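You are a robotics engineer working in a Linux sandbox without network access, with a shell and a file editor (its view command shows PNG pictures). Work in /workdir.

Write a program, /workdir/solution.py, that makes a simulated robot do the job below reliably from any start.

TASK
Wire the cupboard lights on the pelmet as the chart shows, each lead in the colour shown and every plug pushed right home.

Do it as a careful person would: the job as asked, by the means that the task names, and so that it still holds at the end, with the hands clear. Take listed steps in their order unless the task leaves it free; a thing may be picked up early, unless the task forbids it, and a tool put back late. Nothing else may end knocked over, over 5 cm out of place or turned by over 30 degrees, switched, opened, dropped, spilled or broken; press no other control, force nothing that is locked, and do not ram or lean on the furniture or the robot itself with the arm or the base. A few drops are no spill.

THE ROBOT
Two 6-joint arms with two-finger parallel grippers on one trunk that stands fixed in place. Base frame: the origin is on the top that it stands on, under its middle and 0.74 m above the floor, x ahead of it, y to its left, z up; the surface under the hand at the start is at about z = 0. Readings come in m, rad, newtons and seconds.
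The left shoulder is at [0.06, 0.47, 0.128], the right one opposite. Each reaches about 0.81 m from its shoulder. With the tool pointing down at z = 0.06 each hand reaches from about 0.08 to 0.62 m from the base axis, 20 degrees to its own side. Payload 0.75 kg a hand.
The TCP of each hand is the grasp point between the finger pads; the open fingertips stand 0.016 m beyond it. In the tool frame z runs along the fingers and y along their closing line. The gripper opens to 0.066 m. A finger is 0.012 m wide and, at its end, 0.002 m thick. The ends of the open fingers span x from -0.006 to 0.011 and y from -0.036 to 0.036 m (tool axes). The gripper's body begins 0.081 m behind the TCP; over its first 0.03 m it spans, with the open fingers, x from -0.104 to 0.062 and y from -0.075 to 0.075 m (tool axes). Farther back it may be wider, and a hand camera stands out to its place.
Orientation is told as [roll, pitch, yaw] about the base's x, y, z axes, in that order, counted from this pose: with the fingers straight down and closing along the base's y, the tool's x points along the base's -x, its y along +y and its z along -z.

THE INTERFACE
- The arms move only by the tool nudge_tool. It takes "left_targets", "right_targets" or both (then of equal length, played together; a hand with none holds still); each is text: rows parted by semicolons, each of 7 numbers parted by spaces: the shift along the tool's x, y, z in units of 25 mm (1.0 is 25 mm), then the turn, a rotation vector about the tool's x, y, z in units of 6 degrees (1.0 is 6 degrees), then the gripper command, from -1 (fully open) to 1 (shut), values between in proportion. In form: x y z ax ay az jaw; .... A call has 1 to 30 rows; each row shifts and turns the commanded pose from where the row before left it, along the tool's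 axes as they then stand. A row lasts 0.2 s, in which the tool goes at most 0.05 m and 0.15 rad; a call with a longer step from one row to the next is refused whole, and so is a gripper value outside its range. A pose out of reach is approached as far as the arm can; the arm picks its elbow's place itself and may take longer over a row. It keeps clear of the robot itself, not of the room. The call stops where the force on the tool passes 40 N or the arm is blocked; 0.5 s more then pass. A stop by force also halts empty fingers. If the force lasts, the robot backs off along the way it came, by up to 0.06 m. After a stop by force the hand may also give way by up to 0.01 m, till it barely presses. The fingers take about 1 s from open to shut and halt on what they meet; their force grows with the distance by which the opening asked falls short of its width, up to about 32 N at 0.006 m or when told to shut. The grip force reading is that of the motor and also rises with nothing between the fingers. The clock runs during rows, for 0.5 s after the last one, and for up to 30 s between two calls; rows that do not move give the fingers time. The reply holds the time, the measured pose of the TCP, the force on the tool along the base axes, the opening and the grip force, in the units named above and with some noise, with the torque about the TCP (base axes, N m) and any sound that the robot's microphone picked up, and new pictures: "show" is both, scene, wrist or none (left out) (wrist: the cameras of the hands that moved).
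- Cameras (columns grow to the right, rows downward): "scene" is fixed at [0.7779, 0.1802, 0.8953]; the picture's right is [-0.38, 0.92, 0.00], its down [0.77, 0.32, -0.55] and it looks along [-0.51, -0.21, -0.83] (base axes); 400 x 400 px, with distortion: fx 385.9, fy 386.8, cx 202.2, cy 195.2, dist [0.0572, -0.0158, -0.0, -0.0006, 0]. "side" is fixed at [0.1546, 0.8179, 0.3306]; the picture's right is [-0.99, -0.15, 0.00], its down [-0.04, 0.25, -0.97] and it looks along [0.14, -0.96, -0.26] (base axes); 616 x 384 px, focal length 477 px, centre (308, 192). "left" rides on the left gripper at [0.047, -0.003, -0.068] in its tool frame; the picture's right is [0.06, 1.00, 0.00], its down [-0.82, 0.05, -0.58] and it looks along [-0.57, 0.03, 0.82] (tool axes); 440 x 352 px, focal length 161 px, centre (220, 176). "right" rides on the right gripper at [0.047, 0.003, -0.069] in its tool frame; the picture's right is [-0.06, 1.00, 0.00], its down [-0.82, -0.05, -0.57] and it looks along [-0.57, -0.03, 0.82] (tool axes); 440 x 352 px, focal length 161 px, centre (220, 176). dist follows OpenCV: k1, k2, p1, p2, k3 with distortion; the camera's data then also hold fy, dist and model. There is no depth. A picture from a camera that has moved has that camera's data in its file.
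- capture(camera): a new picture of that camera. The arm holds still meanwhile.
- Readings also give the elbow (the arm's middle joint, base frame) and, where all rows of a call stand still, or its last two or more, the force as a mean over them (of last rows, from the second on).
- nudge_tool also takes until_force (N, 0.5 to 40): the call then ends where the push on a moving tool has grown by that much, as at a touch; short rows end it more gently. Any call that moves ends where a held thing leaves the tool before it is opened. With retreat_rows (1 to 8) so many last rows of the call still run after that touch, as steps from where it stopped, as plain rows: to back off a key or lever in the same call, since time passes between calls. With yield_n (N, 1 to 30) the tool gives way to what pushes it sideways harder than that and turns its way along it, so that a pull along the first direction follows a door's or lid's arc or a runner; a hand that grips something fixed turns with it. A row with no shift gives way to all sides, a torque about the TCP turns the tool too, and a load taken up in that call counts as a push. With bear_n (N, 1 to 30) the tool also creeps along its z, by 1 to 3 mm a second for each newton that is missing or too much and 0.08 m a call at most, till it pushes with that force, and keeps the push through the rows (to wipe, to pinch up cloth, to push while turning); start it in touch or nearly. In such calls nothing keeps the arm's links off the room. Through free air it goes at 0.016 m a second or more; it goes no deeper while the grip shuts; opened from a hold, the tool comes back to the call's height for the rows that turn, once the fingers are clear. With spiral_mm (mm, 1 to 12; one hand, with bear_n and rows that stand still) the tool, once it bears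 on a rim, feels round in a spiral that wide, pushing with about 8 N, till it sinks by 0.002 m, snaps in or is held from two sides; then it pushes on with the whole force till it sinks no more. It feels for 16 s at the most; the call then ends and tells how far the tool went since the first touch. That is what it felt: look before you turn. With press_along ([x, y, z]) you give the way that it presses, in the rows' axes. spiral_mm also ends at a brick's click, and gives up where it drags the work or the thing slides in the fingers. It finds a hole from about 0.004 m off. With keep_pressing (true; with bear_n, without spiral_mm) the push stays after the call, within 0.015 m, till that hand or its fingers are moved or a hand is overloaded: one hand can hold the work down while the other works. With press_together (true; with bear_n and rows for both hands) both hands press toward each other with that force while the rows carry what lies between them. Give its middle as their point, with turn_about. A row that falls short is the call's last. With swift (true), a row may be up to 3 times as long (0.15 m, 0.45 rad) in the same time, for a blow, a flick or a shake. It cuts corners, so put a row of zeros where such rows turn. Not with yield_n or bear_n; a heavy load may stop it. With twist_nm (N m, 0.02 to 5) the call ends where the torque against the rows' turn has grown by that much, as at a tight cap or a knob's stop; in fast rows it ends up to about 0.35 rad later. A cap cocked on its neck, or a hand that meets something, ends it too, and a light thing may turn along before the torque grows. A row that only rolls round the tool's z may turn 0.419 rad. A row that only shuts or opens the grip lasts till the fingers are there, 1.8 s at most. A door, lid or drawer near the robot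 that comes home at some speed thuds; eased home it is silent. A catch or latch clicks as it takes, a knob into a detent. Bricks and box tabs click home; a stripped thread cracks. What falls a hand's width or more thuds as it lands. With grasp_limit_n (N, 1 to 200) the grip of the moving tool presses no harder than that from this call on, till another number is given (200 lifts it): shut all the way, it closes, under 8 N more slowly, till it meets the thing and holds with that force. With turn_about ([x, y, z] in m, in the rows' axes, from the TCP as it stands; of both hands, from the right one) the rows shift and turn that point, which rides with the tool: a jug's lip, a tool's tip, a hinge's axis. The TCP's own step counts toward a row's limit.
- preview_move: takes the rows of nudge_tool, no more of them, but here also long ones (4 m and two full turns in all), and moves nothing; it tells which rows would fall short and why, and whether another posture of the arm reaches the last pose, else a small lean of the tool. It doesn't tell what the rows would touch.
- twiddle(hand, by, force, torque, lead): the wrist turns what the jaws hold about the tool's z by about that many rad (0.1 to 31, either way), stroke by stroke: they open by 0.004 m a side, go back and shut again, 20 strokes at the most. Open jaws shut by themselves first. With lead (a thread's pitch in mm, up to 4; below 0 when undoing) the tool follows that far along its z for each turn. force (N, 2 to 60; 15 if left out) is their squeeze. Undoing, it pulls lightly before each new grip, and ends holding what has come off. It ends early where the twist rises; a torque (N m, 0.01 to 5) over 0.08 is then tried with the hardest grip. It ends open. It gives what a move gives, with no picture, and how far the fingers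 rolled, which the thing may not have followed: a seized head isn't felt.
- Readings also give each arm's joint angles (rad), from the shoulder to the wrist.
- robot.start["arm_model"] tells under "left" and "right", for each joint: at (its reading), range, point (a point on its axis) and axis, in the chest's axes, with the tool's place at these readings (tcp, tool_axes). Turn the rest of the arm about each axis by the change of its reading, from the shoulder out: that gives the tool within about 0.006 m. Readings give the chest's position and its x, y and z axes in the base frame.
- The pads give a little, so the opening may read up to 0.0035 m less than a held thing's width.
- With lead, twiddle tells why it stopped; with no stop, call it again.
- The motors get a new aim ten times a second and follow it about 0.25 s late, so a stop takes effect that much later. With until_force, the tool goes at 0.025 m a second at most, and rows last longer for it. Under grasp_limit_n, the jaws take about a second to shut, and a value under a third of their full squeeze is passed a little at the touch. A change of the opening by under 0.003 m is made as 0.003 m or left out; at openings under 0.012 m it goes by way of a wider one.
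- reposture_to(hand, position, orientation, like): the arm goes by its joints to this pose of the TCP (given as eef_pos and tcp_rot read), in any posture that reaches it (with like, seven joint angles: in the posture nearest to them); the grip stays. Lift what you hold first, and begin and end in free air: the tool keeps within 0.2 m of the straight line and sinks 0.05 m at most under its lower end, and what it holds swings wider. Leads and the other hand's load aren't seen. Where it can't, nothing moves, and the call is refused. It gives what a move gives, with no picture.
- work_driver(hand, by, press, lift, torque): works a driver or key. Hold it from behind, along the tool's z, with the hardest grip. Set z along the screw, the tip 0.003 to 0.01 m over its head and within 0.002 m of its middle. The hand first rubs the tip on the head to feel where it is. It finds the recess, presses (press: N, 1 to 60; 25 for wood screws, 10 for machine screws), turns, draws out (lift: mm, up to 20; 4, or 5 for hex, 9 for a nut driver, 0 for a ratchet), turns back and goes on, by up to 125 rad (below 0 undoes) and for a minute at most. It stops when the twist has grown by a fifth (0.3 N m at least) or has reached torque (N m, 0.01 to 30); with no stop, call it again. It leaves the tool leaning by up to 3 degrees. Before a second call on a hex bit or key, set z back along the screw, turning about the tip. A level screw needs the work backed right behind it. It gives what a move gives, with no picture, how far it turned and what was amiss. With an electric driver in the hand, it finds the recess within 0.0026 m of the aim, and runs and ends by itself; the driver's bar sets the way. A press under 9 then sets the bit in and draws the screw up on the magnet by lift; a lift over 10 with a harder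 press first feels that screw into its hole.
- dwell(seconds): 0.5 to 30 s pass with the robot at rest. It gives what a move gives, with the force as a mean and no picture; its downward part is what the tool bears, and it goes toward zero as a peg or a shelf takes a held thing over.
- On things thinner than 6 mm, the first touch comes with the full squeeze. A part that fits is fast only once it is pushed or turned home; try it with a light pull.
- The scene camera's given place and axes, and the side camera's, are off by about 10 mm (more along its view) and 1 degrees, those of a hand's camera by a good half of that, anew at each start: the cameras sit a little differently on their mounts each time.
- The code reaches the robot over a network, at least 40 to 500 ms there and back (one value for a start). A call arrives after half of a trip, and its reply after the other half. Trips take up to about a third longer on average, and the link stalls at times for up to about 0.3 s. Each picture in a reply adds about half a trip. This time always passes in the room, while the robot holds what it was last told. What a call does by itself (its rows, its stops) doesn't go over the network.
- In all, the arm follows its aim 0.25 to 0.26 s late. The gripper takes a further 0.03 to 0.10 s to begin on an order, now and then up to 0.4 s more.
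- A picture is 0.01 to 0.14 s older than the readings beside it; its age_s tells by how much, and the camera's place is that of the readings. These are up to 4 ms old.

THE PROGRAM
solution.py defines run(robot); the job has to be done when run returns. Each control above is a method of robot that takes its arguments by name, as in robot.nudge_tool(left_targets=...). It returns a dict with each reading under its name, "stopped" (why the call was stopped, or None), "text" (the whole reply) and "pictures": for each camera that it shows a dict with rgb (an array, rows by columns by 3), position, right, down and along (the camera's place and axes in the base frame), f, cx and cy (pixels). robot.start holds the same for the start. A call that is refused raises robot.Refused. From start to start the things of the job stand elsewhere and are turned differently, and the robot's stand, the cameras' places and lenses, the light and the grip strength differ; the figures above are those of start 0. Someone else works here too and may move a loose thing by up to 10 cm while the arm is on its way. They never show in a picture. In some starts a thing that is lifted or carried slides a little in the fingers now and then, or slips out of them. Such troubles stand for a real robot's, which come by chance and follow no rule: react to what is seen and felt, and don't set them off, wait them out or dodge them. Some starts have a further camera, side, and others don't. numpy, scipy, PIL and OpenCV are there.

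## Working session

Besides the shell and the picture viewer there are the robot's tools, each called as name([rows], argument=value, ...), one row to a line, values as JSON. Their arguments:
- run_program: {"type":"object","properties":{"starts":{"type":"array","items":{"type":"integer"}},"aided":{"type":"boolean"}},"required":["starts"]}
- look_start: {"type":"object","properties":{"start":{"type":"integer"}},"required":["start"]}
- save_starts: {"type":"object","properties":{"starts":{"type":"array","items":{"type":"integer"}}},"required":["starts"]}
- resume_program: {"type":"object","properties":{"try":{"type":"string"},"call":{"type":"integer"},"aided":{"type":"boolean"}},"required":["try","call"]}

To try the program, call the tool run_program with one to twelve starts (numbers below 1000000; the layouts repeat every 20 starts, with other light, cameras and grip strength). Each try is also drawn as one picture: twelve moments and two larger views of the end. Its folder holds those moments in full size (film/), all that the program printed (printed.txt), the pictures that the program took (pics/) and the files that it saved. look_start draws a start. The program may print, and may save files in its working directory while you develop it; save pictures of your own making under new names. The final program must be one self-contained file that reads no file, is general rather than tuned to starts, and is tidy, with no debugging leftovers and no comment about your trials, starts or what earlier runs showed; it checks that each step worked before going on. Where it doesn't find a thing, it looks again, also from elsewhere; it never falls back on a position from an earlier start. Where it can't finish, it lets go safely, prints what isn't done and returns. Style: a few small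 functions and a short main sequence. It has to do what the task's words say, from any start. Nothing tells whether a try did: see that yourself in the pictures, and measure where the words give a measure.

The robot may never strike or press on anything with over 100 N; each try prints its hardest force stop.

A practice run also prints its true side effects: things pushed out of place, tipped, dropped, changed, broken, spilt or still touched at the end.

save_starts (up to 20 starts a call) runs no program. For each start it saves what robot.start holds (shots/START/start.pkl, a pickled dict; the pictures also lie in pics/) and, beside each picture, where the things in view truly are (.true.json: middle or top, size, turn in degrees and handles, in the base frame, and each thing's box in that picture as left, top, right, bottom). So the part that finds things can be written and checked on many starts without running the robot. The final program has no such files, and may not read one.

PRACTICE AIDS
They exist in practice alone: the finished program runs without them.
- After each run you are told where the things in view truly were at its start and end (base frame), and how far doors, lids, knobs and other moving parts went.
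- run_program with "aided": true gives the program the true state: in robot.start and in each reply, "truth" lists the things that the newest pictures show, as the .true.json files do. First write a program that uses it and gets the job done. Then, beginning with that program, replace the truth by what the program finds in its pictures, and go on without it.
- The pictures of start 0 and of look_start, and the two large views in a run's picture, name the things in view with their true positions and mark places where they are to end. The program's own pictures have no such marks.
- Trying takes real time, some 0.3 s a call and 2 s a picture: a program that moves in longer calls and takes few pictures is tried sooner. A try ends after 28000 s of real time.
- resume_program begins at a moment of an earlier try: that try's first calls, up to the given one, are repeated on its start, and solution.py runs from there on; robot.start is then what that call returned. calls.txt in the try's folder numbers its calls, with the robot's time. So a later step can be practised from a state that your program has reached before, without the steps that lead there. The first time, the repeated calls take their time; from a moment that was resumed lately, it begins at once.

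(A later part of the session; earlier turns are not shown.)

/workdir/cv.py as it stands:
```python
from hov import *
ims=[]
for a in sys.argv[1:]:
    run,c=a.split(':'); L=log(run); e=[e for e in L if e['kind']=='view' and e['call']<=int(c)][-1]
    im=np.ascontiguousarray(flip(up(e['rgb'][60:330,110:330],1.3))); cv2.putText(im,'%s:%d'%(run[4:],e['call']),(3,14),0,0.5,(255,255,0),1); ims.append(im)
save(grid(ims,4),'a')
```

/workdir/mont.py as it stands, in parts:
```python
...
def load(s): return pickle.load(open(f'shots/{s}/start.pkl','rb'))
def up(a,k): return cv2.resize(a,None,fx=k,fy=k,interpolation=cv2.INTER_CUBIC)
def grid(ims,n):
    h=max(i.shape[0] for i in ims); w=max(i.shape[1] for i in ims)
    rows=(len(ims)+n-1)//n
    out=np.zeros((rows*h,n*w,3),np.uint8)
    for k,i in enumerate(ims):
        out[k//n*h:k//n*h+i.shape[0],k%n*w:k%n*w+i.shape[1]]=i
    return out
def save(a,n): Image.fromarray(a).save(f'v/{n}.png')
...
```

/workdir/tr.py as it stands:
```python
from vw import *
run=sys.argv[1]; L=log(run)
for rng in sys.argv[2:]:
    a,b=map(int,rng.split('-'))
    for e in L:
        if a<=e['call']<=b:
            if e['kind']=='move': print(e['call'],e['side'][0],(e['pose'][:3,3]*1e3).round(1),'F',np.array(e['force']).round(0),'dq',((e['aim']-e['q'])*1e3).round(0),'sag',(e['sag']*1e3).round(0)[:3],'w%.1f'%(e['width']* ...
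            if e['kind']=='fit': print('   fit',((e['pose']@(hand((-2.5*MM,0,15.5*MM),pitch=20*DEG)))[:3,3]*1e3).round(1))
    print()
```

```bash
cd /workdir && ls runs | grep ^029; R=$(ls runs | grep ^029_ | grep 133); python sm.py $R | cut -c1-220; python tr.py $R 480-520
```

```text
029_start122
029_start125
029_start127
029_start129
029_start133
029_start136
029_start148
029_start153
029_start159
029_start173
029_start179
029_start199
== 029_start133
 <CAL [550,551,553,553] [ 0.462 -0. -0. ]>
48 w(403,13,-12)>5l0 E3.5,-1,-1 P22:10 [71 force on the to] P31:15! R0.7,-1.0,-0.3 [74 force on the to] F14
87 w(388,-45,-18)>7r0 E2.4,0,-1 P17:15! R0.9,-0.3,-0.9 [109 force on the to] F15
122 r(421,116,6)>6l10 E2.9,-0,-0 P13:10! R0.4,-0.9,-0.5 [142 force on the to] F10
155 b(415,238,0)>4l0 E2.9,0,-1 P26:14! R0.8,-0.8,-0.5 [179 force on the to] F15
192 r(420,171,24)>2l0 E4.2,0,-1 P17:11! R1.4,-0.4,-1.1 [215 force on the to] F11
228 b(414,291,36)>3l0 E2.3,-1,-0 P26:14! R1.4,-0.8,-0.9 [251 force on the to] F14
264 r(343,307,-30)>1l0 E3.4,0,-1 P17:10! R0.8,-0.6,-0.8 F10
298 r(380,353,12)>0l0 E3.2,0,-0 P17:10! R1.0,-0.6,-0.6 [319 force on the to] F10
332 b(326,-240,6)>12r0 E4.2,-1,-1 P31:15! R0.7,-0.9,-0.6 F15
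369 b(323,-182,24)>11r0 E3.4,-0,-1 P26:15! R1.4,-0.8,-0.6 [392 force on the to] F15
405 w(339,-85,-18)>8r0 E4.2,0,-0 P22:14! R1.5,-0.3,-0.8 [427 force on the to] F15
440 w(323,-139,-18)>10r0 E2.7,-0,-0 P22:14! R1.2,-0.4,-0.5 [463 force on the to] F14
476 w(275,-285,-6)>9r0 c0.60 [490 force on the to]
502 w(278,-286,-6)>9r0 c0.54 [514 force on the to]
526 w(263,-349,-6)>13r0 E3.6,0,-1 P26:15! R2.5,-0.5,-1.2 [549 force on the to] F15
562 w(278,-282,0)>9r0 c0.38 w1.5 [571 wrong thing] [571 isn't there]
584 w(305,-265,48)>9r0 c0.53 k0.81 <598 tow 249,-330,214,-311,15> w2.7
618 w(208,-299,54)>9r0 E-0.7,4,-1 P7:-0 E0.4,2,2 P7:0 E3.0,-0,-1 P22:14! R1.3,-0.4,-1.0 [656 force on the to] F15 <INSPECT [0,0,0,0,0,0,0,0,0,0,0,0,0,0] free []>
480 r [ 272.9 -284.6   36.5] F [0. 1. 4.] dq [ 3. -1.  3. -8. -3.  9.] sag [ -2. -11.  -8.] w27.0
481 r [ 273.7 -282.6   27.1] F [-3. -2.  3.] dq [ -0.  -1. -15.  -1.   3.  -3.] sag [ -2. -10.  -7.] w27.0
482 r [ 273.3 -286.7   20.9] F [ 1. -0.  3.] dq [ 1. -3.  0. -1.  6.  2.] sag [ -3. -10.  -6.] w27.0
483 r [ 273.4 -283.5   23.6] F [ 0.  1. -4.] dq [  3. -18. -10.  -6.  -1.   2.] sag [  0. -10.  -8.] w27.0
484 r [ 273.8 -284.1   22.2] F [1. 1. 2.] dq [ 2. -3.  4.  5.  2. -4.] sag [  0. -10.  -5.] w27.0
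485 r [ 272.4 -284.4   21.4] F [1. 1. 3.] dq [ 1. -5.  4. -3. -2. -0.] sag [  0. -11.  -5.] w11.8
486 r [ 272.5 -285.5   21.4] F [-1. -3. -2.] dq [  1. -11.  -5.  -2.  -2.   4.] sag [  0. -11.  -5.] w11.8
487 r [ 273.3 -285.3   22. ] F [0. 1. 0.] dq [ 3. -9. -4. -1. -0.  4.] sag [  0. -11.  -5.] w25.8
488 r [ 267.  -283.4   63.9] F [10.  3. -7.] dq [ 20. -14.  -4.  12.   6. -17.] sag [  0. -11.  -5.] w26.2
489 r [ 272.9 -281.9  101.5] F [ 18.   7. -12.] dq [ 20. -22.  -5.  36.  18. -20.] sag [ 3. -8. -2.] w37.2
490 r [ 278.8 -289.9  104. ] F [9. 2. 0.] dq [  3. -11.   1.   3.   4.  -2.] sag [  3. -11.   1.] w37.2
491 r [ 273.2 -286.6  103. ] F [1. 1. 0.] dq [-22. -11.  -3.   4.  -2. -12.] sag [  3. -11.   1.] w50.5
492 r [ 272.9 -286.9  102.6] F [-0. -1.  1.] dq [-22. -12.  -3.   4.  -3. -13.] sag [  3. -11.   1.] w27.4
493 r [ 252.2 -284.4  137.1] F [ 0. -0. -5.] dq [-20. -21. -15.   3.  -8. -12.] sag [  3. -11.   1.] w27.4
494 r [ 287.6 -116.8  203.1] F [-4. -7. -3.] dq [-18. -15. -16.  -1.  -3. -13.] sag [  0. -12.  -2.] w66.1
495 r [ 287.6 -116.6  203.3] F [-3. -6. -2.] dq [-18. -15. -14.  -1.  -4. -13.] sag [ -3. -15.  -5.] w66.1
496 r [ 251.8 -116.4  207.9] F [-4. -6. -2.] dq [-23. -16.  -9.   5.  -1.  -7.] sag [ -3. -15.  -5.] w66.1
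497 r [ 251.8 -116.3  208. ] F [-4. -5. -3.] dq [-23. -16.  -8.   5.  -1.  -7.] sag [ -6. -18.  -3.] w66.1
498 r [ 255.3 -358.4  208.1] F [5. 3. 1.] dq [-26. -27.   0.   1.   3.  -7.] sag [ -6. -18.  -3.] w66.1
499 r [ 255.1 -358.5  208. ] F [6. 2. 1.] dq [-25. -28.   0.   1.   2.  -7.] sag [ -9. -19.  -5.] w66.1
500 r [ 294.3 -358.8  210.5] F [4. 3. 3.] dq [-19. -20.  -1.   3. -12.  -8.] sag [ -9. -19.  -5.] w66.1
501 r [ 294.2 -358.8  210.3] F [5. 2. 3.] dq [-20. -19.  -2.   3. -11.  -9.] sag [-12. -16.  -7.] w66.1
502 r [ 296.5 -365.6  207.2] F [-1. -0. -1.] dq [ -1.  -3.  -4. -10.   1.   1.] sag [-12. -16.  -7.] w66.1
503 r [ 277.3 -288.3  103.8] F [1. 0. 4.] dq [  9.   4.   3. -11. -12.  12.] sag [-12. -16.  -7.] w50.2
504 r [ 277.1 -286.5   63.4] F [ 0. -1.  4.] dq [ 1.  1. -1.  2. -2. -5.] sag [ -9. -13.  -6.] w50.2
505 r [ 276.9 -286.7   63.1] F [-0.  1.  3.] dq [ 1. -0. -1.  1. -4. -5.] sag [ -6. -10.  -7.] w50.2
   fit [ 275.3 -286.7   22. ]
506 r [ 275.  -286.7   36.4] F [1. 1. 3.] dq [-1.  3. -4. -2. -2. -4.] sag [ -6. -10.  -7.] w27.0
507 r [ 277.8 -287.    26. ] F [-3. -4.  1.] dq [ -1.  -0. -15.  -1.   3.   1.] sag [-5. -7. -9.] w27.0
508 r [ 276.2 -286.5   22. ] F [-2. -4.  0.] dq [  1.  -1. -14.   3.   3.  -4.] sag [-2. -8. -8.] w27.0
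509 r [ 276.4 -286.    21.9] F [-2. -3. -0.] dq [  2.  -3. -12.   1.   3.  -5.] sag [-2. -9. -8.] w11.8
510 r [ 276.8 -285.5   22. ] F [-0.  1. -0.] dq [ -2. -10.  -6.   2.   0.  -6.] sag [-2. -9. -8.] w11.8
511 r [ 276.1 -285.3   21.5] F [-0. -0. -2.] dq [ -1. -10.  -7.  -6.   2.   4.] sag [-2. -9. -8.] w27.0
512 r [ 269.1 -282.4   61.7] F [ 9.  2. -5.] dq [ 12. -18.  -7.  19.  10. -15.] sag [-2. -9. -8.] w26.6
513 r [ 276.4 -282.3  102.1] F [ 18.   8. -12.] dq [ 23. -23.  -4.  32.  19.  -4.] sag [ 1. -9. -5.] w37.6
514 r [ 280.6 -287.3  106.5] F [12.  2. -6.] dq [  1. -12.  -2.   9.   6.  -6.] sag [  1. -12.  -2.] w37.6
515 r [ 281.  -286.8  106.6] F [11.  1. -4.] dq [  1. -13.  -0.   9.   6.  -7.] sag [  1. -12.  -2.] w37.6
516 r [ 275.7 -283.8  105.4] F [1. 1. 0.] dq [-14. -16.   1.  -6.  -3.  -7.] sag [  1. -12.  -2.] w27.7
517 r [ 254.8 -280.2  138.1] F [ 0. -0. -5.] dq [-15. -27. -15.  -1.   3. -20.] sag [  1. -12.  -2.] w27.7
518 r [ 290.7 -116.3  205.5] F [-3. -7. -4.] dq [ -7. -19.  -4. -10.  -5.  -4.] sag [ -2. -15.  -5.] w65.7
519 r [ 290.7 -116.1  205.7] F [-3. -7. -4.] dq [ -7. -19.  -2. -10.  -6.  -4.] sag [ -5. -18.  -2.] w65.7
520 r [ 254.3 -117.1  206.5] F [-5. -7. -3.] dq [-12. -18.  -8.  -5.   6.  -7.] sag [ -5. -18.  -2.] w65.7
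```

```bash
cd /workdir && python cv.py 029_start133:479 029_start133:495 029_start133:505 029_start133:565 029_start133:587 029_start153:490 029_start173:520 029_start133:600; sed -n 1,60p vw.py; ls runs/029_start133 | head -50
```

```text
from mont import *
import glob
exec(''.join(open(f).read() for f in sorted(glob.glob('src/[a-d]_*.py'))))
np.set_printoptions(suppress=True,precision=2,linewidth=220)
def log(run): return pickle.load(open(f'runs/{run}/log.pkl','rb'))
def mkview(e):
    v=View(dict(rgb=e['rgb'],f=e['f'],cx=e['centre'][0]+.5,cy=e['centre'][1]+.5),e['pose'],e['hand'],e['opening']); return v
def draw(im,v,pose,k,col,o):
    for ed in plug_edges(pose,v.pose[:3,3]):
        u=(v.project(apply(pose,ed))+.5-o)*k-.5
        cv2.line(im,*[tuple((x*16).astype(int)) for x in u],col,1,cv2.LINE_AA,4)
def crop(L,call,k=4,w=50,h=55,lines=True):
    e=[e for e in L if e['kind']=='view' and e['call']==call][0]; v=mkview(e)
    F=[f for f in L if f['kind']=='fit' and f['call']==call]
    c=v.project(F[0]['pose'][:3,3]) if F else v.project(apply(e['hand'],(0,0,0.015)))
    o=np.clip(c.astype(int)-[w,h],0,[440-2*w,352-2*h]); im=up(e['rgb'][o[1]:o[1]+2*h,o[0]:o[0]+2*w],k)
    if lines:
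        for f in F: draw(im,v,f['pose'],k,(0,255,0),o)
        m=e['mean']; P=frame((m[0],m[1],0),(0,0,m[2]))
        for u in v.project(apply(P,np.c_[np.zeros(14),SOCKET_Y,np.full(14,SOCKET_Z)])):
            u=(u+.5-o)*k-.5
            if abs(u).max()<2000: cv2.drawMarker(im,tuple(u.round().astype(int)),(255,255,0),cv2.MARKER_CROSS,7)
    im=flip(im); cv2.putText(im,str(call),(3,14),0,0.5,(255,255,0),1); return im
if __name__=='__main__':
    L=log(sys.argv[1]); C=list(map(int,sys.argv[2:]))
    save(grid([crop(L,c,3) for c in C],4),'a')
calls.txt
film
film.png
log.pkl
map048.jpg
map087.jpg
map122.jpg
map155.jpg
map192.jpg
map228.jpg
map264.jpg
map298.jpg
map332.jpg
map369.jpg
map405.jpg
map440.jpg
map476.jpg
map502.jpg
map526.jpg
map562.jpg
map584.jpg
map618.jpg
notes.txt
pics
printed.txt
solution.py
```

View /workdir/v/a.png

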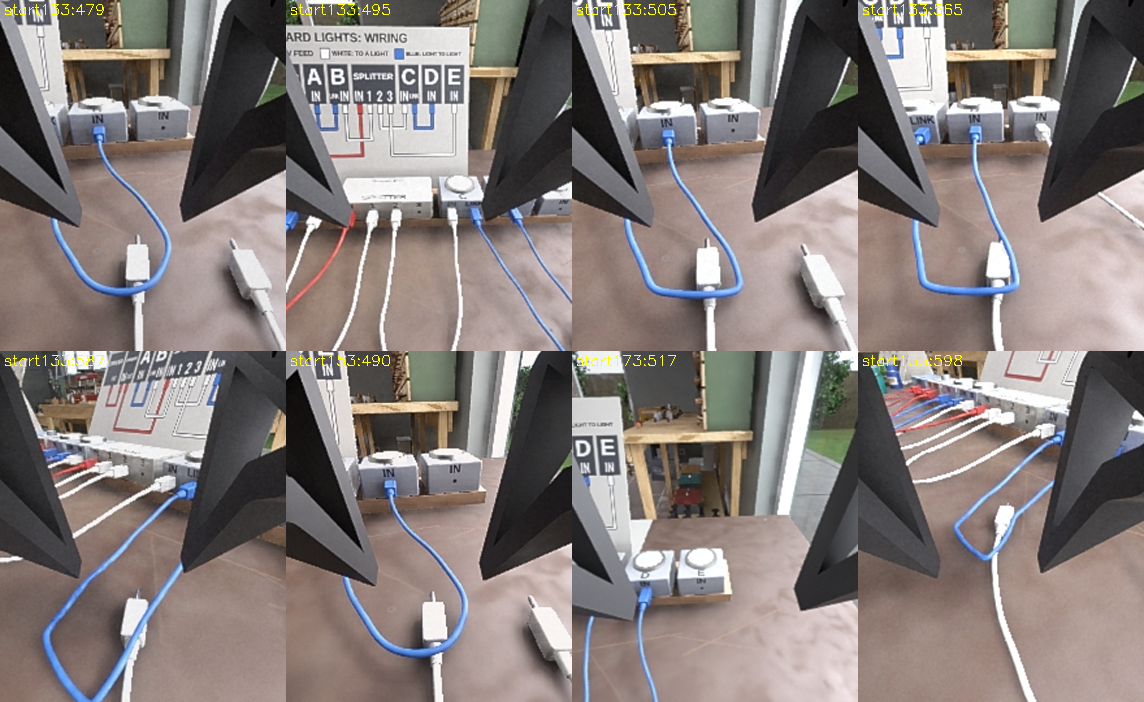

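```bash
cd /workdir && for r in $(ls runs | grep -E "^0(1[89]|2[0-9])_"); do f=runs/$r/notes.txt; [ -f $f ] && awk -v r=$r '/STEP/{st=$0} /hover/{h=$0; split($0,a," "); n=length(a); getline; want=1; sc=a[n-1]; cv=a[n]; w="-"} want&&/width/{ if (cv+0>0.2 || $NF+0<0.0105) print r, substr(st,1,70), sc, cv, $NF; want=0}' $f; done | head -80; grep -m3 -A8 hover runs/029_start133/notes.txt
```

```text
019_start18 STEP red [0.409 0.201 0.209 0.839] 2 left -0.0 0.9291965961456299 0.2216034 0.0016
019_start18 STEP blue [ 0.371 -0.232  0.314  0.743] 12 right 0.0 0.8696616291999817 0.061147943 0.0016
019_start18 STEP blue [ 0.362 -0.18   0.209  0.711] 11 right 0.0 0.9393622279167175 0.0906596 0.0016
019_start18 STEP blue [ 0.33  -0.217 -0.105  0.773] 11 right 0.0 0.7318472266197205 0.042711332 0.0016
019_start18 STEP white [ 0.311 -0.122 -0.314  1.023] 10 right 0.0 1.0365326404571533 0.04609113 0.0016
019_start3 STEP white [ 0.37  -0.101  0.     1.054] 8 right 0.0 1.1174869537353516 0.054327633 0.0017
019_start3 STEP white [ 0.328 -0.122  0.     1.053] 8 right 0.0 1.107230305671692 0.05877232 0.0017
019_start3 STEP blue [ 0.369 -0.263  0.314  0.714] 12 right 0.0 0.8578993678092957 0.10060358 0.0016
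019_start3 STEP white [ 0.369 -0.157  0.     0.984] 10 right 0.0 1.0444694757461548 0.055904 0.0017
019_start3 STEP white [ 0.329 -0.128  0.209  1.014] 10 right 0.0 1.0720388889312744 0.052756876 0.0016
019_start5 STEP white [ 0.311  0.029 -0.105  1.063] 5 left -0.0 1.060840129852295 0.06717402 0.0018
019_start5 STEP white [ 0.31  -0.03  -0.105  0.976] 7 right 0.0 1.1133155822753906 0.105244346 0.0013
019_start5 STEP white [ 0.268  0.008 -0.209  1.164] 5 left -0.0 1.0506031513214111 0.03071219 0.0013
019_start5 STEP white [ 0.295 -0.071 -0.209  0.725] 8 right 0.0 1.0290539264678955 0.09380742 0.0015
019_start5 STEP white [ 0.249 -0.093 -0.209  1.135] 8 right 0.0 1.0758241415023804 0.056387633 0.0018
020_start21 STEP blue [0.214 0.254 0.942 0.924] 3 left -0.0 0.9916800856590271 0.5764499 0.0018
020_start21 STEP blue [0.149 0.245 0.838 0.917] 3 left -0.0 0.9592759013175964 0.5716641 0.0018
020_start23 STEP red [0.429 0.069 0.    0.662] 6 left -10.0 0.7842110991477966 0.25779164 0.0117
020_start25 STEP blue [0.334 0.15  0.    0.312] 11 left 99 0.20273640751838684 0.12757787 0.0076
020_start25 STEP blue [0.329 0.149 0.105 0.319] 11 left 99 0.20206621289253235 0.11684169 0.008
020_start27 STEP white [ 0.429 -0.05   0.209  1.095] 7 right 0.0 1.1265541315078735 0.21939245 0.0119
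020_start27 STEP blue [ 0.432 -0.2   -0.209  0.666] 11 right 0.0 0.8363842964172363 0.2686119 0.0119
020_start27 STEP red [0.378 0.325 0.628 0.867] 1 left -0.0 0.9436503648757935 0.583173 0.0017
020_start27 STEP red [ 0.354  0.248 -0.419  0.821] 1 left -0.0 0.8799062967300415 0.6504502 0.0014
020_start28 STEP white [ 0.366 -0.044  0.     1.111] 5 right 0.0 1.0647404193878174 0.22264193 0.0119
020_start28 STEP white [ 0.246 -0.29  -0.314  0.959] 9 right 0.0 1.0266414880752563 0.27205065 0.0119
020_start28 STEP blue [0.29  0.123 0.419 0.676] 3 left -0.0 0.850567102432251 0.50309783 0.0024
020_start28 STEP blue [0.323 0.11  0.314 0.417] 3 left -0.0 0.5588696002960205 0.58076704 0.0132
020_start28 STEP blue [0.401 0.095 0.105 0.384] 3 left -0.0 0.4054742753505707 0.7218118 0.0013
020_start28 STEP blue [0.376 0.099 0.419 0.841] 3 left -0.0 0.9645633697509766 0.3748817 0.0024
020_start29 STEP red [ 0.346 -0.054 -0.105  0.411] 6 right 5.0 0.42554718255996704 0.32252535 0.0119
020_start29 STEP white [ 0.36  -0.09   0.209  0.621] 5 right 20.0 0.8411257863044739 0.5434361 0.004
020_start29 STEP white [ 0.341 -0.129 -0.105  0.679] 5 right 20.0 0.7571128010749817 0.4565398 0.0014
020_start29 STEP white [ 0.359 -0.154  0.314  0.759] 7 right 0.0 0.8310729265213013 0.42898807 0.0029
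020_start29 STEP red [0.343 0.061 0.733 0.437] 2 left -0.0 0.7276961207389832 0.6264429 0.0011
020_start29 STEP white [ 0.312 -0.2    0.105  0.68 ] 7 right 0.0 0.8922507762908936 0.4571452 0.0025
020_start29 STEP white [ 0.348 -0.172 -0.733  0.745] 7 right 0.0 0.5784474015235901 0.37104532 0.0119
020_start32 STEP blue [ 0.264  0.159 -0.524  0.875] 4 left -0.0 0.6992194056510925 0.27912873 0.0118
020_start35 STEP red [0.339 0.045 0.105 0.488] 2 left -0.0 0.4677940011024475 0.70537245 0.0025
020_start35 STEP red [0.275 0.032 0.628 0.477] 2 left -0.0 0.6643779277801514 0.7945795 0.0032
020_start35 STEP red [0.259 0.037 0.419 0.358] 2 left -0.0 0.6624439358711243 0.25362873 0.012
020_start38 STEP red [0.409 0.203 0.209 0.741] 2 left -0.0 0.8231443166732788 0.20433152 0.0118
020_start38 STEP red [0.419 0.148 0.209 0.731] 6 left -10.0 0.872362494468689 0.22285464 0.0118
020_start38 STEP blue [0.334 0.182 0.314 0.722] 4 left -0.0 0.8647112846374512 0.58586884 0.001
020_start38 STEP blue [0.31  0.239 0.209 0.824] 3 left -0.0 0.9488261938095093 0.5792855 0.0016
020_start38 STEP blue [0.239 0.266 1.466 0.906] 3 left -0.0 0.9681622982025146 0.57686317 0.0013
020_start39 STEP white [ 0.214 -0.301 -0.628  0.657] 9 right 0.0 0.6213997006416321 0.5149417 0.0011
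021_start40 STEP red [0.38  0.071 0.314 0.89 ] 6 right 0.0 0.9879823327064514 0.08934282 0.0015
021_start40 STEP white [ 0.349 -0.065  0.105  1.068] 7 right 0.0 1.055173397064209 0.27627492 0.0027
021_start40 STEP white [ 0.348 -0.071  0.     0.689] 7 right 0.0 1.0244947671890259 0.3266864 0.0118
021_start40 STEP red [0.365 0.124 1.047 0.787] 2 left -0.0 0.898289144039154 0.47349855 0.0027
021_start40 STEP white [ 0.348 -0.106  0.     0.949] 7 right 0.0 0.7962398529052734 0.33740285 0.0027
021_start40 STEP white [ 0.386 -0.22  -0.733  0.795] 10 right 0.0 1.0130410194396973 0.3676156 0.0019
021_start40 STEP white [ 0.344 -0.031  2.304  1.026] 7 right 0.0 1.1819730997085571 0.465541 0.0023
021_start40 STEP white [ 0.345 -0.032  2.304  1.01 ] 7 right 0.0 1.1665589809417725 0.498746 0.0122
021_start40 STEP white [ 0.339 -0.229 -0.524  0.65 ] 10 right 0.0 0.7437772750854492 0.21753229 0.0141
021_start40 STEP blue [ 0.366  0.157 -0.524  0.489] 4 left -0.0 0.35068368911743164 0.5386151 0.0023
021_start40 STEP white [ 0.32  -0.215 -0.838  0.378] 10 right 0.0 0.4445900022983551 0.38360524 0.0023
021_start40 STEP white [ 0.34  -0.226 -0.524  0.601] 10 right 0.0 0.8254804611206055 0.30078688 0.0118
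021_start40 STEP blue [0.431 0.138 1.361 0.766] 4 left -0.0 0.9577550292015076 0.03365192 0.0019
021_start43 STEP red [0.421 0.064 0.    0.782] 6 left -10.0 0.9379515647888184 0.06412388 0.0013
021_start43 STEP red [0.415 0.12  0.105 0.55 ] 2 left -0.0 0.8728864789009094 0.2140991 0.0017
021_start43 STEP white [ 0.419 -0.017  0.209  0.941] 7 right 0.0 1.038102149963379 0.15075861 0.0017
021_start45 STEP white [ 0.289 -0.122 -0.105  0.936] 10 right 0.0 0.8412790298461914 0.44214153 0.0118
021_start45 STEP blue [ 0.168 -0.128  0.105  0.742] 11 right 0.0 0.7973083257675171 0.33806524 0.012
021_start49 STEP white [ 0.372 -0.147  0.314  0.99 ] 10 right 0.0 1.0866667032241821 0.69607544 0.0022
021_start49 STEP white [ 0.374 -0.147  0.314  1.013] 10 right 0.0 1.0709848403930664 0.6823373 0.0119
021_start55 STEP red [0.314 0.064 0.209 0.2  ] 2 left -0.0 0.8983534574508667 0.5206683 0.0123
021_start55 STEP red [0.307 0.095 0.105 0.623] 2 left -0.0 0.8859369158744812 0.3471934 0.0018
021_start55 STEP red [0.316 0.008 0.105 0.583] 6 right 5.0 0.8007314205169678 0.46929562 0.0132
021_start55 STEP white [0.349 0.066 0.314 0.974] 7 right 0.0 0.9921388626098633 0.33949262 0.0119
021_start55 STEP red [ 0.301  0.01  -0.105  0.839] 6 right 5.0 0.8594871759414673 0.4483922 0.002
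021_start55 STEP white [ 0.346  0.014 -0.105  0.394] 7 right 0.0 0.5858013033866882 0.4900505 0.0021
021_start55 STEP white [ 0.254  0.018 -0.105  1.104] 7 right 0.0 1.12301766872406 0.38569623 0.0122
021_start55 STEP blue [0.383 0.25  1.047 0.568] 3 left -0.0 0.5219734311103821 0.43354332 0.0134
021_start59 STEP red [0.23  0.235 0.314 0.857] 1 left -0.0 0.9722931981086731 0.44022417 0.0016
021_start59 STEP red [0.18  0.214 0.105 0.739] 1 left -0.0 0.8814164996147156 0.47535023 0.0122
021_start59 STEP red [0.189 0.161 0.    0.695] 1 left -0.0 0.8246753811836243 0.44925913 0.0022
021_start59 STEP red [0.191 0.161 0.    0.648] 1 left -0.0 0.7760315537452698 0.4255204 0.0125
021_start59 STEP white [ 0.239 -0.135  0.209  0.914] 10 right 0.0 1.0037808418273926 0.26461414 0.0032
51 hover 1.154672622680664 0.15443888
53    err [ 1.138 -1.226 -0.1  ]
54    err [-1.875  2.774 -2.243]
55    err [-0.638 -0.64  -1.438]
56    err [ 0.706 -0.156 -2.528]
57 width 0.0118
57 risk 0.0
61 fit hand 1.08 [ 0.5 -0.8 -0.2] [ 0.4  1.3 -0.6] at [0.413 0.043 0.037] 
63 fit hand 1.11 [-0.3  0.1  0.1] [ 0.6  0.9 -0.2] at [0.424 0.046 0.037] 
--
90 hover 1.1863094568252563 0.13237134
92    err [0.564 1.655 0.079]
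93    err [ 1.255 -2.161  0.724]
94    err [ 0.836  0.539 -0.384]
95 width 0.0118
95 risk 5.844408703505249e-06
99 fit hand 1.16 [0.5 0.3 0.2] [ 0.5  2.3 -0.6] at [ 0.414 -0.039  0.04 ] 
101 fit hand 1.25 [-0.  0.  0.] [0.1 0.3 0.2] at [ 0.423 -0.042  0.037] 
104 entry 0.0 [ 2.373  0.282 -0.902]
--
125 hover 0.8869354128837585 0.035207007
127    err [ 1.163 -2.035  0.502]
128    err [ 0.221  0.48  -0.407]
129 width 0.0118
129 risk 9.673764805884502e-05
133 fit hand 1.06 [ 0.3 -0.7 -0.1] [-0.1  1.5 -0.2] at [ 0.418 -0.007  0.033] 
135 fit hand 1.04 [ 0.  -0.1 -0. ] [-0.1  0.1 -0.5] at [ 0.43  -0.008  0.035] 
138 entry 0.0 [ 2.875 -0.394 -0.409]
139 press 7 [ 5.522 -0.131 -0.47 ] False
```

```bash
cd /workdir && cat for_t.py; cat for_v.py; cat plan_t.py | head -30; cat sm.py
```

```text
import os; os.environ['OMP_NUM_THREADS']='1'; os.environ['OPENBLAS_NUM_THREADS']='1'
from plan_t import *
from multiprocessing import Pool
cv2.setNumThreads(1)
def work(run):
    L=log(run); out=[]
    for s in steps(run):
        if 'call' not in s: continue
        e=[e for e in L if e['kind']=='view' and e['call']==s['call']][0]
        f=[f for f in L if f['kind']=='fit' and f['call']==s['call']][0]['pose']; p=np.r_[f[:2,3],np.arctan2(f[1,0],f[0,0])]
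        T=TableMap([mkview(e)],pel(e['mean']),set(range(14))-s['free'])
        al,ac=np.arange(-40,61,1.25),np.arange(-40,41,1.25)
        out.append(dict(run=run,call=s['call'],colour=s['colour'],set=s['set'],p=p,gap=e['mean'][0]-p[0],c7=T.cover(p,7),c16=T.cover(p,16),
            tint={k:T.probe(v,p,al,ac)[0].astype(np.float16) for k,v in T.tint.items()},seen=T.probe(T.seen,p,al,ac)[0]>0.9,rgb=T.probe(np.float32(T.rgb),p,al,ac)[0].clip(0,255).astype(np.uint8)))
    return out
if __name__=='__main__':
    runs=[d[5:] for d in sorted(glob.glob('runs/02[2457]_*'))]
    with Pool(2) as p: R=sum(p.map(work,runs),[])
    pickle.dump(R,open('for.pkl','wb')); print(len(R))
from mont import *
R=pickle.load(open('for.pkl','rb')); al,ac=np.arange(-40,61,1.25),np.arange(-40,41,1.25)
for r in R:
    t={k:np.float32(v) for k,v in r['tint'].items()}; fo=np.max([t[k] for k in ('red','blue') if k!=r['colour']],0)
    r['F']=fo[abs(ac)<=4][:,(al>=-16)&(al<=11)].max(); r['c']=r['c16'] if r['gap']<0.1 else r['c7']
    r['S']=np.max(list(t.values()),0)[(abs(ac)>=10.5)&(abs(ac)<=13)][:,(al>=-12)&(al<=8)].max()
ims=[]
for key,n in (('F',16),('S',24)):
  Q=sorted([r for r in R if r['c']<0.25],key=lambda r:-r[key]); print(np.percentile([r[key] for r in Q],[50,90,95,98]))
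  for r in Q[:n]:
    im=np.ascontiguousarray(up(np.ascontiguousarray(r['rgb'].transpose(1,0,2)[::-1,::-1][12:-4]),2.2)); cv2.putText(im,'%s:%d %s'%(r['run'][9:],r['call'],r['set'][:8]),(2,12),0,0.42,(0,160,0),1); cv2.putText(im,'F%.2f S%.2f c%.2f'%(r['F'],r['S'],r['c']),(2,138),0,0.42,(0,0,0),1); ims.append(im)
save(grid(ims,8),'a')
from hov import *
NOTES=[]
def dev_note(*a): NOTES.append(a)
exec(open('src/f_plan.py').read())
def seats_of(m): return np.array([np.r_[seat(pel(m),s)[:2,3],m[2],1] for s in range(14)])
def table_at(L,call,free):
    V={}
    for side in ('left','right'):
        E=[e for e in L if e['kind']=='view' and e['side']==side and e['call']<=call and e['hand'][2,3]>0.18][-4:]
        V[side]=E
    last=max(e['call'] for E in V.values() for e in E); views=[]
    for E in V.values():
        for e in E:
            v=mkview(e); v.worth=1 if (E[-1]['call']==last or call<45) else 1e-4; views.append(v)
    m=[e for e in L if e['kind']=='view' and e['call']==last][0]['mean']
    return TableMap(views,pel(m),set(range(14))-free),m
def px(p): return (int((0.62-p[1])/1.25e-3),int((0.53-p[0])/1.25e-3))
def pic(T,known,free,seats,order=None):
    im=np.ascontiguousarray(T.rgb.clip(0,255).astype(np.uint8).transpose(1,0,2)[::-1,::-1])
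    for s,p in known.items():
        if s in free: cv2.putText(im,str(s)+('' if order is None else '/%d'%order.index(s)),(px(p)[0]-8,px(p)[1]-20),0,0.45,(255,255,0),1)
    return im
if __name__=='__main__':
  ims=[]
  for run in sys.argv[1:]:
    L=log(run); free=set(range(14)); T,m=table_at(L,42,free); seats=seats_of(m); known={}
    for c in PIN: known.update(identify(T,c,seats,free,known))
    k0=dict(known); order=[]; costs=[]
    while free&set(known):
        par=lambda s:next(sum(p)-s for _,*p in CHART if s in p)
import sys,re,numpy as np
def nums(s): return [float(x) for x in re.findall(r'-?\d+\.?\d*(?:e-?\d+)?',s)]
brief='-b' in sys.argv
def show(o):
    if not brief or re.search(r'[\[<]| [HTwcsk]-?\d|E.*E|P3\d|R[3-9]',o) or (o and '!' not in o): print(o)
for run in [a for a in sys.argv[1:] if a[0]!='-']:
    print('==',run); o=''; call=0
    for l in open(f'runs/{run}/notes.txt'):
        w=l.split()
        if not w: continue
        if w[0]=='STEP':
            n=nums(l); show(o); o=f'{call} {w[1][0]}({n[0]*1e3:.0f},{n[1]*1e3:.0f},{n[2]*57.3:.0f})>{n[4]:.0f}{w[-2][0]}{abs(n[5]):.0f}'; continue
        call=w[0]
        if len(w)<2: continue
        n=nums(' '.join(w[2:]))
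        if w[1]=='fit' and w[2]=='table': o+='' if n[0]>1.0 else f' T{n[0]:.1f}'
        elif w[1]=='hover': o+=('' if n[0]>0.5 else f' s{n[0]:.2f}')+('' if n[1]<0.2 else f' c{n[1]:.2f}')
        elif w[1]=='fit' and (n[0]<0.85 or max(map(abs,n[1:4]))>2.5 or abs(n[5])>5): o+=' H%.2f:%.0f,%.0f,%.0f,%.0f°'%(n[0],*n[1:4],n[5])
        elif w[1]=='risk': o+='' if n[0]<0.15 else f' k{n[0]:.2f}'
        elif w[1]=='width': o+='' if 0.0113<n[0]<0.0123 else f' w{n[0]*1e3:.1f}'
        elif w[1]=='entry': o+=' E%.1f,%.0f,%.0f'%tuple(n[1:4])
        elif w[1]=='press' and ' R' in o: o+=' F%.0f'%n[1]
        elif w[1]=='press': last=(n[0],n[1]); o=re.sub(r' P\S+$','',o)+' P%d:%.0f%s'%(n[0],n[1],'!' if 'True' in l else '')
        elif w[1]=='relaxed': o+=' R%.1f,%.1f,%.1f'%tuple(n[:3])
        elif w[1]=='SETBACK': o+=f' [{call} '+re.sub(r'stopped in row \d+ \(\w+ hand\): the |the fingers hold the |something is in the |the plug ','',' '.join(w[2:]))[:15]+']'
        elif w[1] in('CAL','INSPECT'): o+=' <'+' '.join(w[1:]).replace(', ',',')+'>'
        elif w[1]=='NOTE' and w[2]=='landed': o+=' L%.0f,%.0f,%.0f'%tuple(n[:3])
        elif w[1]=='NOTE' and w[2]=='slack': pass
        elif w[1]=='NOTE' and w[2] in('tow','sidestep'): o+=f' <{call} {w[2][:4]} '+','.join('%.0f'%x for x in n)+'>'
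        elif w[1]=='NOTE': o+=f' <{call} '+' '.join(w[2:])[:60]+'>'
        elif w[1]=='>>' and 'heard' in l and 'snap' not in l: o+=' '+re.search(r'heard: ([a-z ,]*)',l).group(1)
    show(o)
```

```bash
cd /workdir && cat > for_w.py <<'E'
from mont import *
R=pickle.load(open('for.pkl','rb')); al,ac=np.arange(-40,61,1.25),np.arange(-40,41,1.25)
for r in R:
    t={k:np.float32(v) for k,v in r['tint'].items()}; fo=np.max([t[k] for k in ('red','blue') if k!=r['colour']],0)
    r['F']=fo[abs(ac)<=4][:,(al>=-13)&(al<=11)].max(); r['G']=fo[abs(ac)<=4][:,(al>=-6)&(al<=11)].max(); r['c']=r['c16'] if r['gap']<0.1 else r['c7']
ims=[]
Q=sorted(R,key=lambda r:-r['F'])
for r in Q[:16]:
    im=np.ascontiguousarray(up(np.ascontiguousarray(r['rgb'].transpose(1,0,2)[::-1,::-1][12:-4]),3)); cv2.putText(im,'%s:%d %s'%(r['run'][9:],r['call'],r['set'][:8]),(2,12),0,0.42,(0,160,0),1); cv2.putText(im,'F%.2f G%.2f c%.2f'%(r['F'],r['G'],r['c']),(2,188),0,0.42,(0,0,0),1); ims.append(im)
save(grid(ims,6),'a')
E
python for_w.py; python sm.py 029_start159 029_start179 029_start199 027_start139 027_start119 2>&1| grep -E "==|>(9|13)r" | cut -c1-230
```

```text
== 029_start159
524 w(203,-295,-36)>9r0 c0.43 <538 tow 148,-266,135,-232,20> w2.0
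559 w(174,-369,-18)>13r0 [564 row 1 steps far] [567 the cable can't]
579 w(173,-369,-18)>13r0 [584 row 1 steps far] [587 the cable can't]
599 w(135,-230,6)>9r0 k0.74 E0.5,2,-1 P7:1 E1.1,1,-0 P22:15! R2.0,-1.2,-1.5 [630 force on the to] F15
643 w(181,-364,-78)>13r0 H0.94:1,-0,0,5° E4.3,-0,-0 P26:14! R2.2,-1.2,-1.2 F15 <INSPECT [0,0,0,0,0,0,0,0,0,0,0,0,0,0] free []>
== 029_start179
518 w(208,-297,-36)>9r0 c0.46 <532 tow 147,-265,136,-230,19> w1.5
553 w(175,-369,-18)>13r0 [558 row 1 steps far] [561 the cable can't]
573 w(175,-369,-18)>13r0 [578 row 1 steps far] [581 the cable can't]
593 w(174,-232,6)>9r0 c0.28 k0.96 E3.1,0,-0 P13:15! R2.7,-0.6,-1.6 [613 force on the to] F15
626 w(181,-365,-78)>13r0 L3,7,4 L1,2,3 L1,3,2 [641 fingers' way] <648 tow 169,-295,130,-276,15> L0,2,3 w2.5
676 w(130,-281,-42)>13r0 E3.9,0,-0 P22:15! R2.5,-0.5,-1.4 F15 <INSPECT [0,0,0,0,0,0,0,0,0,0,0,0,0,0] free []>
== 029_start199
522 w(206,-299,-36)>9r0 c0.57 <536 tow 144,-265,136,-229,15> w1.8
557 w(175,-369,-18)>13r0 [562 row 1 steps far] [565 the cable can't]
577 w(174,-369,-18)>13r0 [582 row 1 steps far] [585 the cable can't]
597 w(156,-230,0)>9r0 c0.25 k1.04 E4.3,2,0 P13:4 E2.8,1,-1 P22:17! R4.3,-0.7,-3.6 [628 force on the to] F16
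641 w(181,-365,-78)>13r0 L2,3,2 H1.09:2,-0,-0,5° E4.0,0,0 P26:14! R2.4,-0.5,-1.2 F14 <INSPECT [0,0,0,0,0,0,0,0,0,0,0,0,0,0] free []>
== 027_start139
515 w(203,-295,-36)>9r0 E0.2,-10,-7 P7:0 E0.5,-9,-6 P7:1 E2.3,-6,-7 P13:3 E-0.1,-5,-2 P7:-0 E0.1,-2,-6 P7:0 E0.2,-2,1 P7:1 [577 doesn't go in]
595 w(263,-301,-30)>9r0 w13.3 H0.75:-1,-2,-0,-0° [608 has slipped out]
621 w(182,-362,-84)>13r0 E4.6,1,-1 P17:14! R1.8,-0.3,-1.6 [642 force on the to] F15
655 w(323,-136,12)>9r0 k0.47 E3.6,-0,-0 P17:14! R1.2,-0.6,-1.3 [676 force on the to] F14 <INSPECT [0,0,0,0,0,0,0,0,0,0,0,0,0,0] free []>
== 027_start119
503 w(209,-295,-30)>9r0 [519 force on the to]
537 w(263,-300,-36)>9r0 E3.0,0,-0 P22:15! R1.9,-0.7,-1.3 [559 force on the to] F14
572 w(182,-364,-78)>13r0 T0.9 c0.42 <586 tow 177,-329,142,-336,18> w1.8
609 w(140,-359,-60)>13r0 [614 row 1 steps far] [617 out of reach]
629 w(140,-359,-60)>13r0 T1.0 [634 row 1 steps far] [637 out of reach]
649 w(143,-360,-54)>13r0 [654 row 1 steps far] [657 out of reach]
669 w(141,-361,-60)>13r0 [674 row 1 steps far] [677 out of reach]
689 w(143,-360,-54)>13r0 [694 row 1 steps far] [697 out of reach]
709 w(141,-361,-60)>13r0 T0.9 [714 row 1 steps far] <720 tow 126,-269,92,-264,15> w2.3
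742 w(135,-274,-36)>13r0 E3.2,0,-1 P17:13! R0.7,-0.7,-1.4 F15 <INSPECT [0,0,0,0,0,0,0,0,0,0,0,0,0,0] free []>
```

View /workdir/v/a.png

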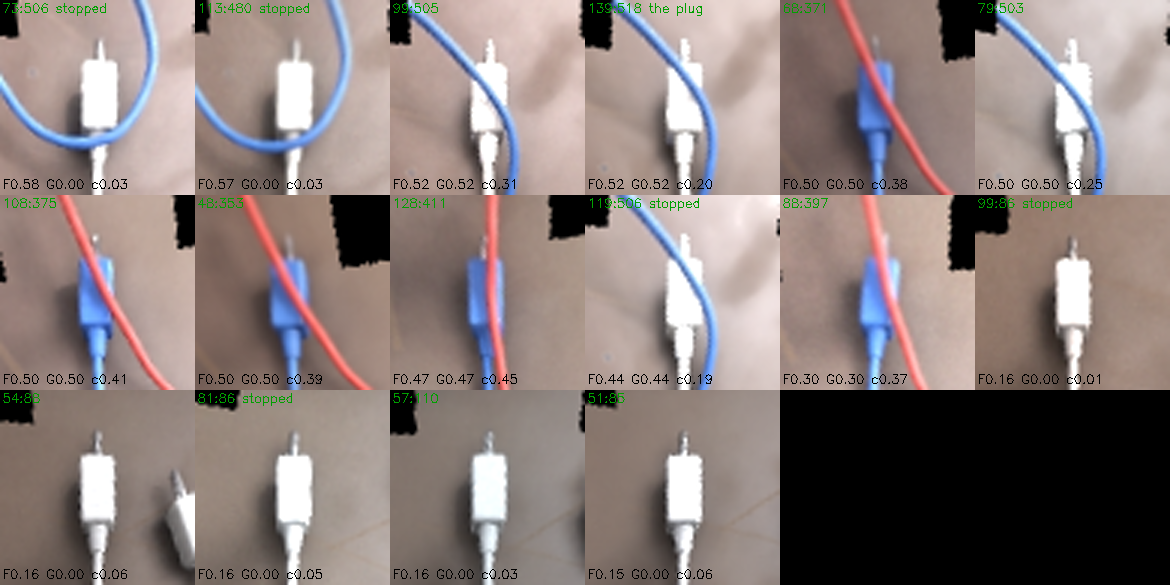

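```bash
cd /workdir && cat > foot_t.py <<'E'
import glob,re,numpy as np
for f in sorted(glob.glob('runs/02[24579]_*/notes.txt')):
    for l in open(f):
        if l.startswith('STEP'):
            n=[float(x) for x in re.findall(r'-?\d+\.?\d*(?:e-?\d+)?',l)]
            d=np.hypot(n[0]-.06,abs(n[1])-.47)
            if d<0.225: print(f[5:-10],int(f[14:-10])%20,np.round(n,3),round(d,3))
E
python foot_t.py; grep -n -B3 -A12 "steps far" runs/029_start159/notes.txt | head -50; python tr.py 029_start159 559-568
```

```text
022_start48 8 [ 0.229 -0.344 -0.209  0.883 13.     0.   ] 0.211
024_start61 1 [ 0.251 -0.38  -1.047  1.022 13.     0.   ] 0.211
024_start65 5 [ 0.263 -0.375 -1.047  0.994 13.     0.   ] 0.224
024_start65 5 [ 0.246  0.364  0.524  0.923  0.    -0.   ] 0.214
024_start68 8 [ 0.225 -0.337 -0.838  1.    13.     0.   ] 0.212
024_start72 12 [ 0.205  0.381  1.361  0.832  0.    -0.   ] 0.17
024_start79 19 [ 0.136 -0.281  0.105  1.078  9.     0.   ] 0.204
024_start79 19 [ 0.181 -0.365 -1.361  0.988 13.     0.   ] 0.16
024_start79 19 [ 0.181 -0.365 -1.361  0.998 13.     0.   ] 0.16
024_start79 19 [ 0.181 -0.364 -1.361  0.99  13.     0.   ] 0.161
024_start79 19 [ 0.181 -0.364 -1.361  0.991 13.     0.   ] 0.161
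024_start79 19 [ 0.181 -0.364 -1.361  0.995 13.     0.   ] 0.161
025_start81 1 [ 0.251 -0.38  -1.047  1.195 13.     0.   ] 0.211
025_start88 8 [ 0.234 -0.345 -0.105  0.941 13.     0.   ] 0.214
025_start99 19 [ 0.13  -0.287  0.105  1.189  9.     0.   ] 0.196
025_start99 19 [ 0.182 -0.366 -1.361  1.088 13.     0.   ] 0.16
027_start108 8 [ 0.188 -0.291  0.     1.222  9.     0.   ] 0.22
027_start108 8 [ 0.233 -0.345 -0.105  1.17  13.     0.   ] 0.213
027_start119 19 [ 0.182 -0.364 -1.361  1.107 13.     0.   ] 0.162
027_start119 19 [ 0.14  -0.359 -1.047  1.136 13.     0.   ] 0.137
027_start119 19 [ 0.14  -0.359 -1.047  1.145 13.     0.   ] 0.137
027_start119 19 [ 0.143 -0.36  -0.942  1.139 13.     0.   ] 0.138
027_start119 19 [ 0.141 -0.361 -1.047  1.091 13.     0.   ] 0.136
027_start119 19 [ 0.143 -0.36  -0.942  1.153 13.     0.   ] 0.138
027_start119 19 [ 0.141 -0.361 -1.047  1.127 13.     0.   ] 0.136
027_start119 19 [ 0.135 -0.274 -0.628  1.16  13.     0.   ] 0.21
027_start128 8 [ 0.22  -0.335 -0.838  1.106 13.     0.   ] 0.209
027_start139 19 [ 0.182 -0.362 -1.466  1.124 13.     0.   ] 0.163
029_start125 5 [ 0.264 -0.376 -1.047  1.013 13.     0.   ] 0.225
029_start125 5 [ 0.247  0.364  0.419  0.906  0.    -0.   ] 0.215
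029_start148 8 [ 0.22  -0.335 -0.838  1.134 13.     0.   ] 0.209
029_start159 19 [ 0.174 -0.369 -0.314  0.986 13.     0.   ] 0.152
029_start159 19 [ 0.173 -0.369 -0.314  0.985 13.     0.   ] 0.152
029_start159 19 [ 0.181 -0.364 -1.361  0.979 13.     0.   ] 0.161
029_start179 19 [ 0.175 -0.369 -0.314  1.142 13.     0.   ] 0.153
029_start179 19 [ 0.175 -0.369 -0.314  1.151 13.     0.   ] 0.153
029_start179 19 [ 0.181 -0.365 -1.361  1.159 13.     0.   ] 0.16
029_start179 19 [ 0.13  -0.281 -0.733  1.19  13.     0.   ] 0.202
029_start199 19 [ 0.206 -0.299 -0.628  0.588  9.     0.   ] 0.225
029_start199 19 [ 0.175 -0.369 -0.314  1.183 13.     0.   ] 0.153
029_start199 19 [ 0.174 -0.369 -0.314  1.126 13.     0.   ] 0.152
029_start199 19 [ 0.181 -0.365 -1.361  1.137 13.     0.   ] 0.16
375-562 hover 1.0387450456619263 0.060913034
376-563 NOTE slack 0.0560609783268115
377-564 NOTE slack 0.029908113102343932
378:564 SETBACK row 1 steps farther than a row can; nothing moved
379-567 SETBACK the cable can't be reached
380-579 white 172,-369:0.99/0.99 135,-230:0.97/0.99 334,69:0.44/1.00 338,-29:0.37/1.00 235,54:0.30/0.68 [(2.31, {9: 1, 13: 0}), (2.11, {9: 0, 13: 1})]
381-579 plan 0.69
382-579 
383-STEP white [ 0.173 -0.369 -0.314  0.985] 13 right 0.0
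384-581 NOTE slack 0.03214952150185293
385-582 fit table 1.25 [-0.   0.2  0. ] [-0.  -0.4 -1.1] at [ 0.174 -0.368  0.007] 
386-582 hover 0.9542482495307922 0.057422552
387-583 NOTE slack 0.05678559228689924
388-584 NOTE slack 0.03415236851453346
389:584 SETBACK row 1 steps farther than a row can; nothing moved
390-587 SETBACK the cable can't be reached
391-599 white 174,-369:0.99/0.98 135,-230:0.95/0.98 336,69:0.45/1.00 338,-29:0.38/1.00 [(2.29, {9: 1, 13: 0}), (2.1, {9: 0, 13: 1})]
392-599 plan 0.69
393-599 
394-STEP white [ 0.135 -0.23   0.105  0.95 ] 9 right 0.0
395-602 fit table 1.37 [-1.6  1.   0. ] [ 0.2 -0.3  1.2] at [ 0.136 -0.227  0.007] 
396-602 hover 1.0370135307312012 0.19942717
397-604    err [ 0.288 -0.219 -0.396]
398-605    err [-1.658  0.512 -0.181]
399-606    err [0.895 0.325 0.629]
400-607 width 0.0119
401-607 risk 0.7357904425702713
559 r [ 242.  -357.9  210.4] F [ 0. -0.  3.] dq [ 10.   3.  -3. -11.  -2.  12.] sag [-1. -8. -6.] w65.8
560 r [ 174.7 -367.9  104. ] F [-0.  0.  3.] dq [32.  8. 12. -9. -5. 49.] sag [-1. -8. -6.] w49.9
561 r [ 175.9 -368.5   90.7] F [1. 0. 3.] dq [ 2. -5. -3. -3. -2.  1.] sag [ 2. -5. -3.] w49.9
562 r [ 175.8 -368.7   90.5] F [-1.  0.  3.] dq [ 2. -5. -4. -3. -2.  0.] sag [ 5. -2. -0.] w49.9
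   fit [ 171.8 -366.2   22. ]
563 r [ 175.7 -368.5   90.2] F [2. 3. 2.] dq [ 5. -2. -0. -6. -5.  4.] sag [ 5. -2. -0.] w27.0
564 r [ 173.1 -367.8   57.8] F [-2. -2.  1.] dq [ 8.  1.  3. -9. -8.  7.] sag [8. 1. 3.] w27.0
565 r [ 173.2 -367.6   57.9] F [-2. -2.  0.] dq [ 8.  3.  3. -9. -7.  8.] sag [8. 1. 3.] w27.0
566 r [ 173.3 -367.4   57.9] F [-2. -1.  1.] dq [ 8.  2.  3. -9. -6.  8.] sag [8. 1. 3.] w27.0
567 r [ 163.2 -352.    95.7] F [ 1. -1. -4.] dq [ 5. -8. -1. -7. -4.  0.] sag [8. 1. 3.] w27.0
568 r [ 163.1 -351.9   95.7] F [-1. -2. -0.] dq [  4.   0.   6. -10.  -9.   9.] sag [5. 1. 5.] w27.0
```

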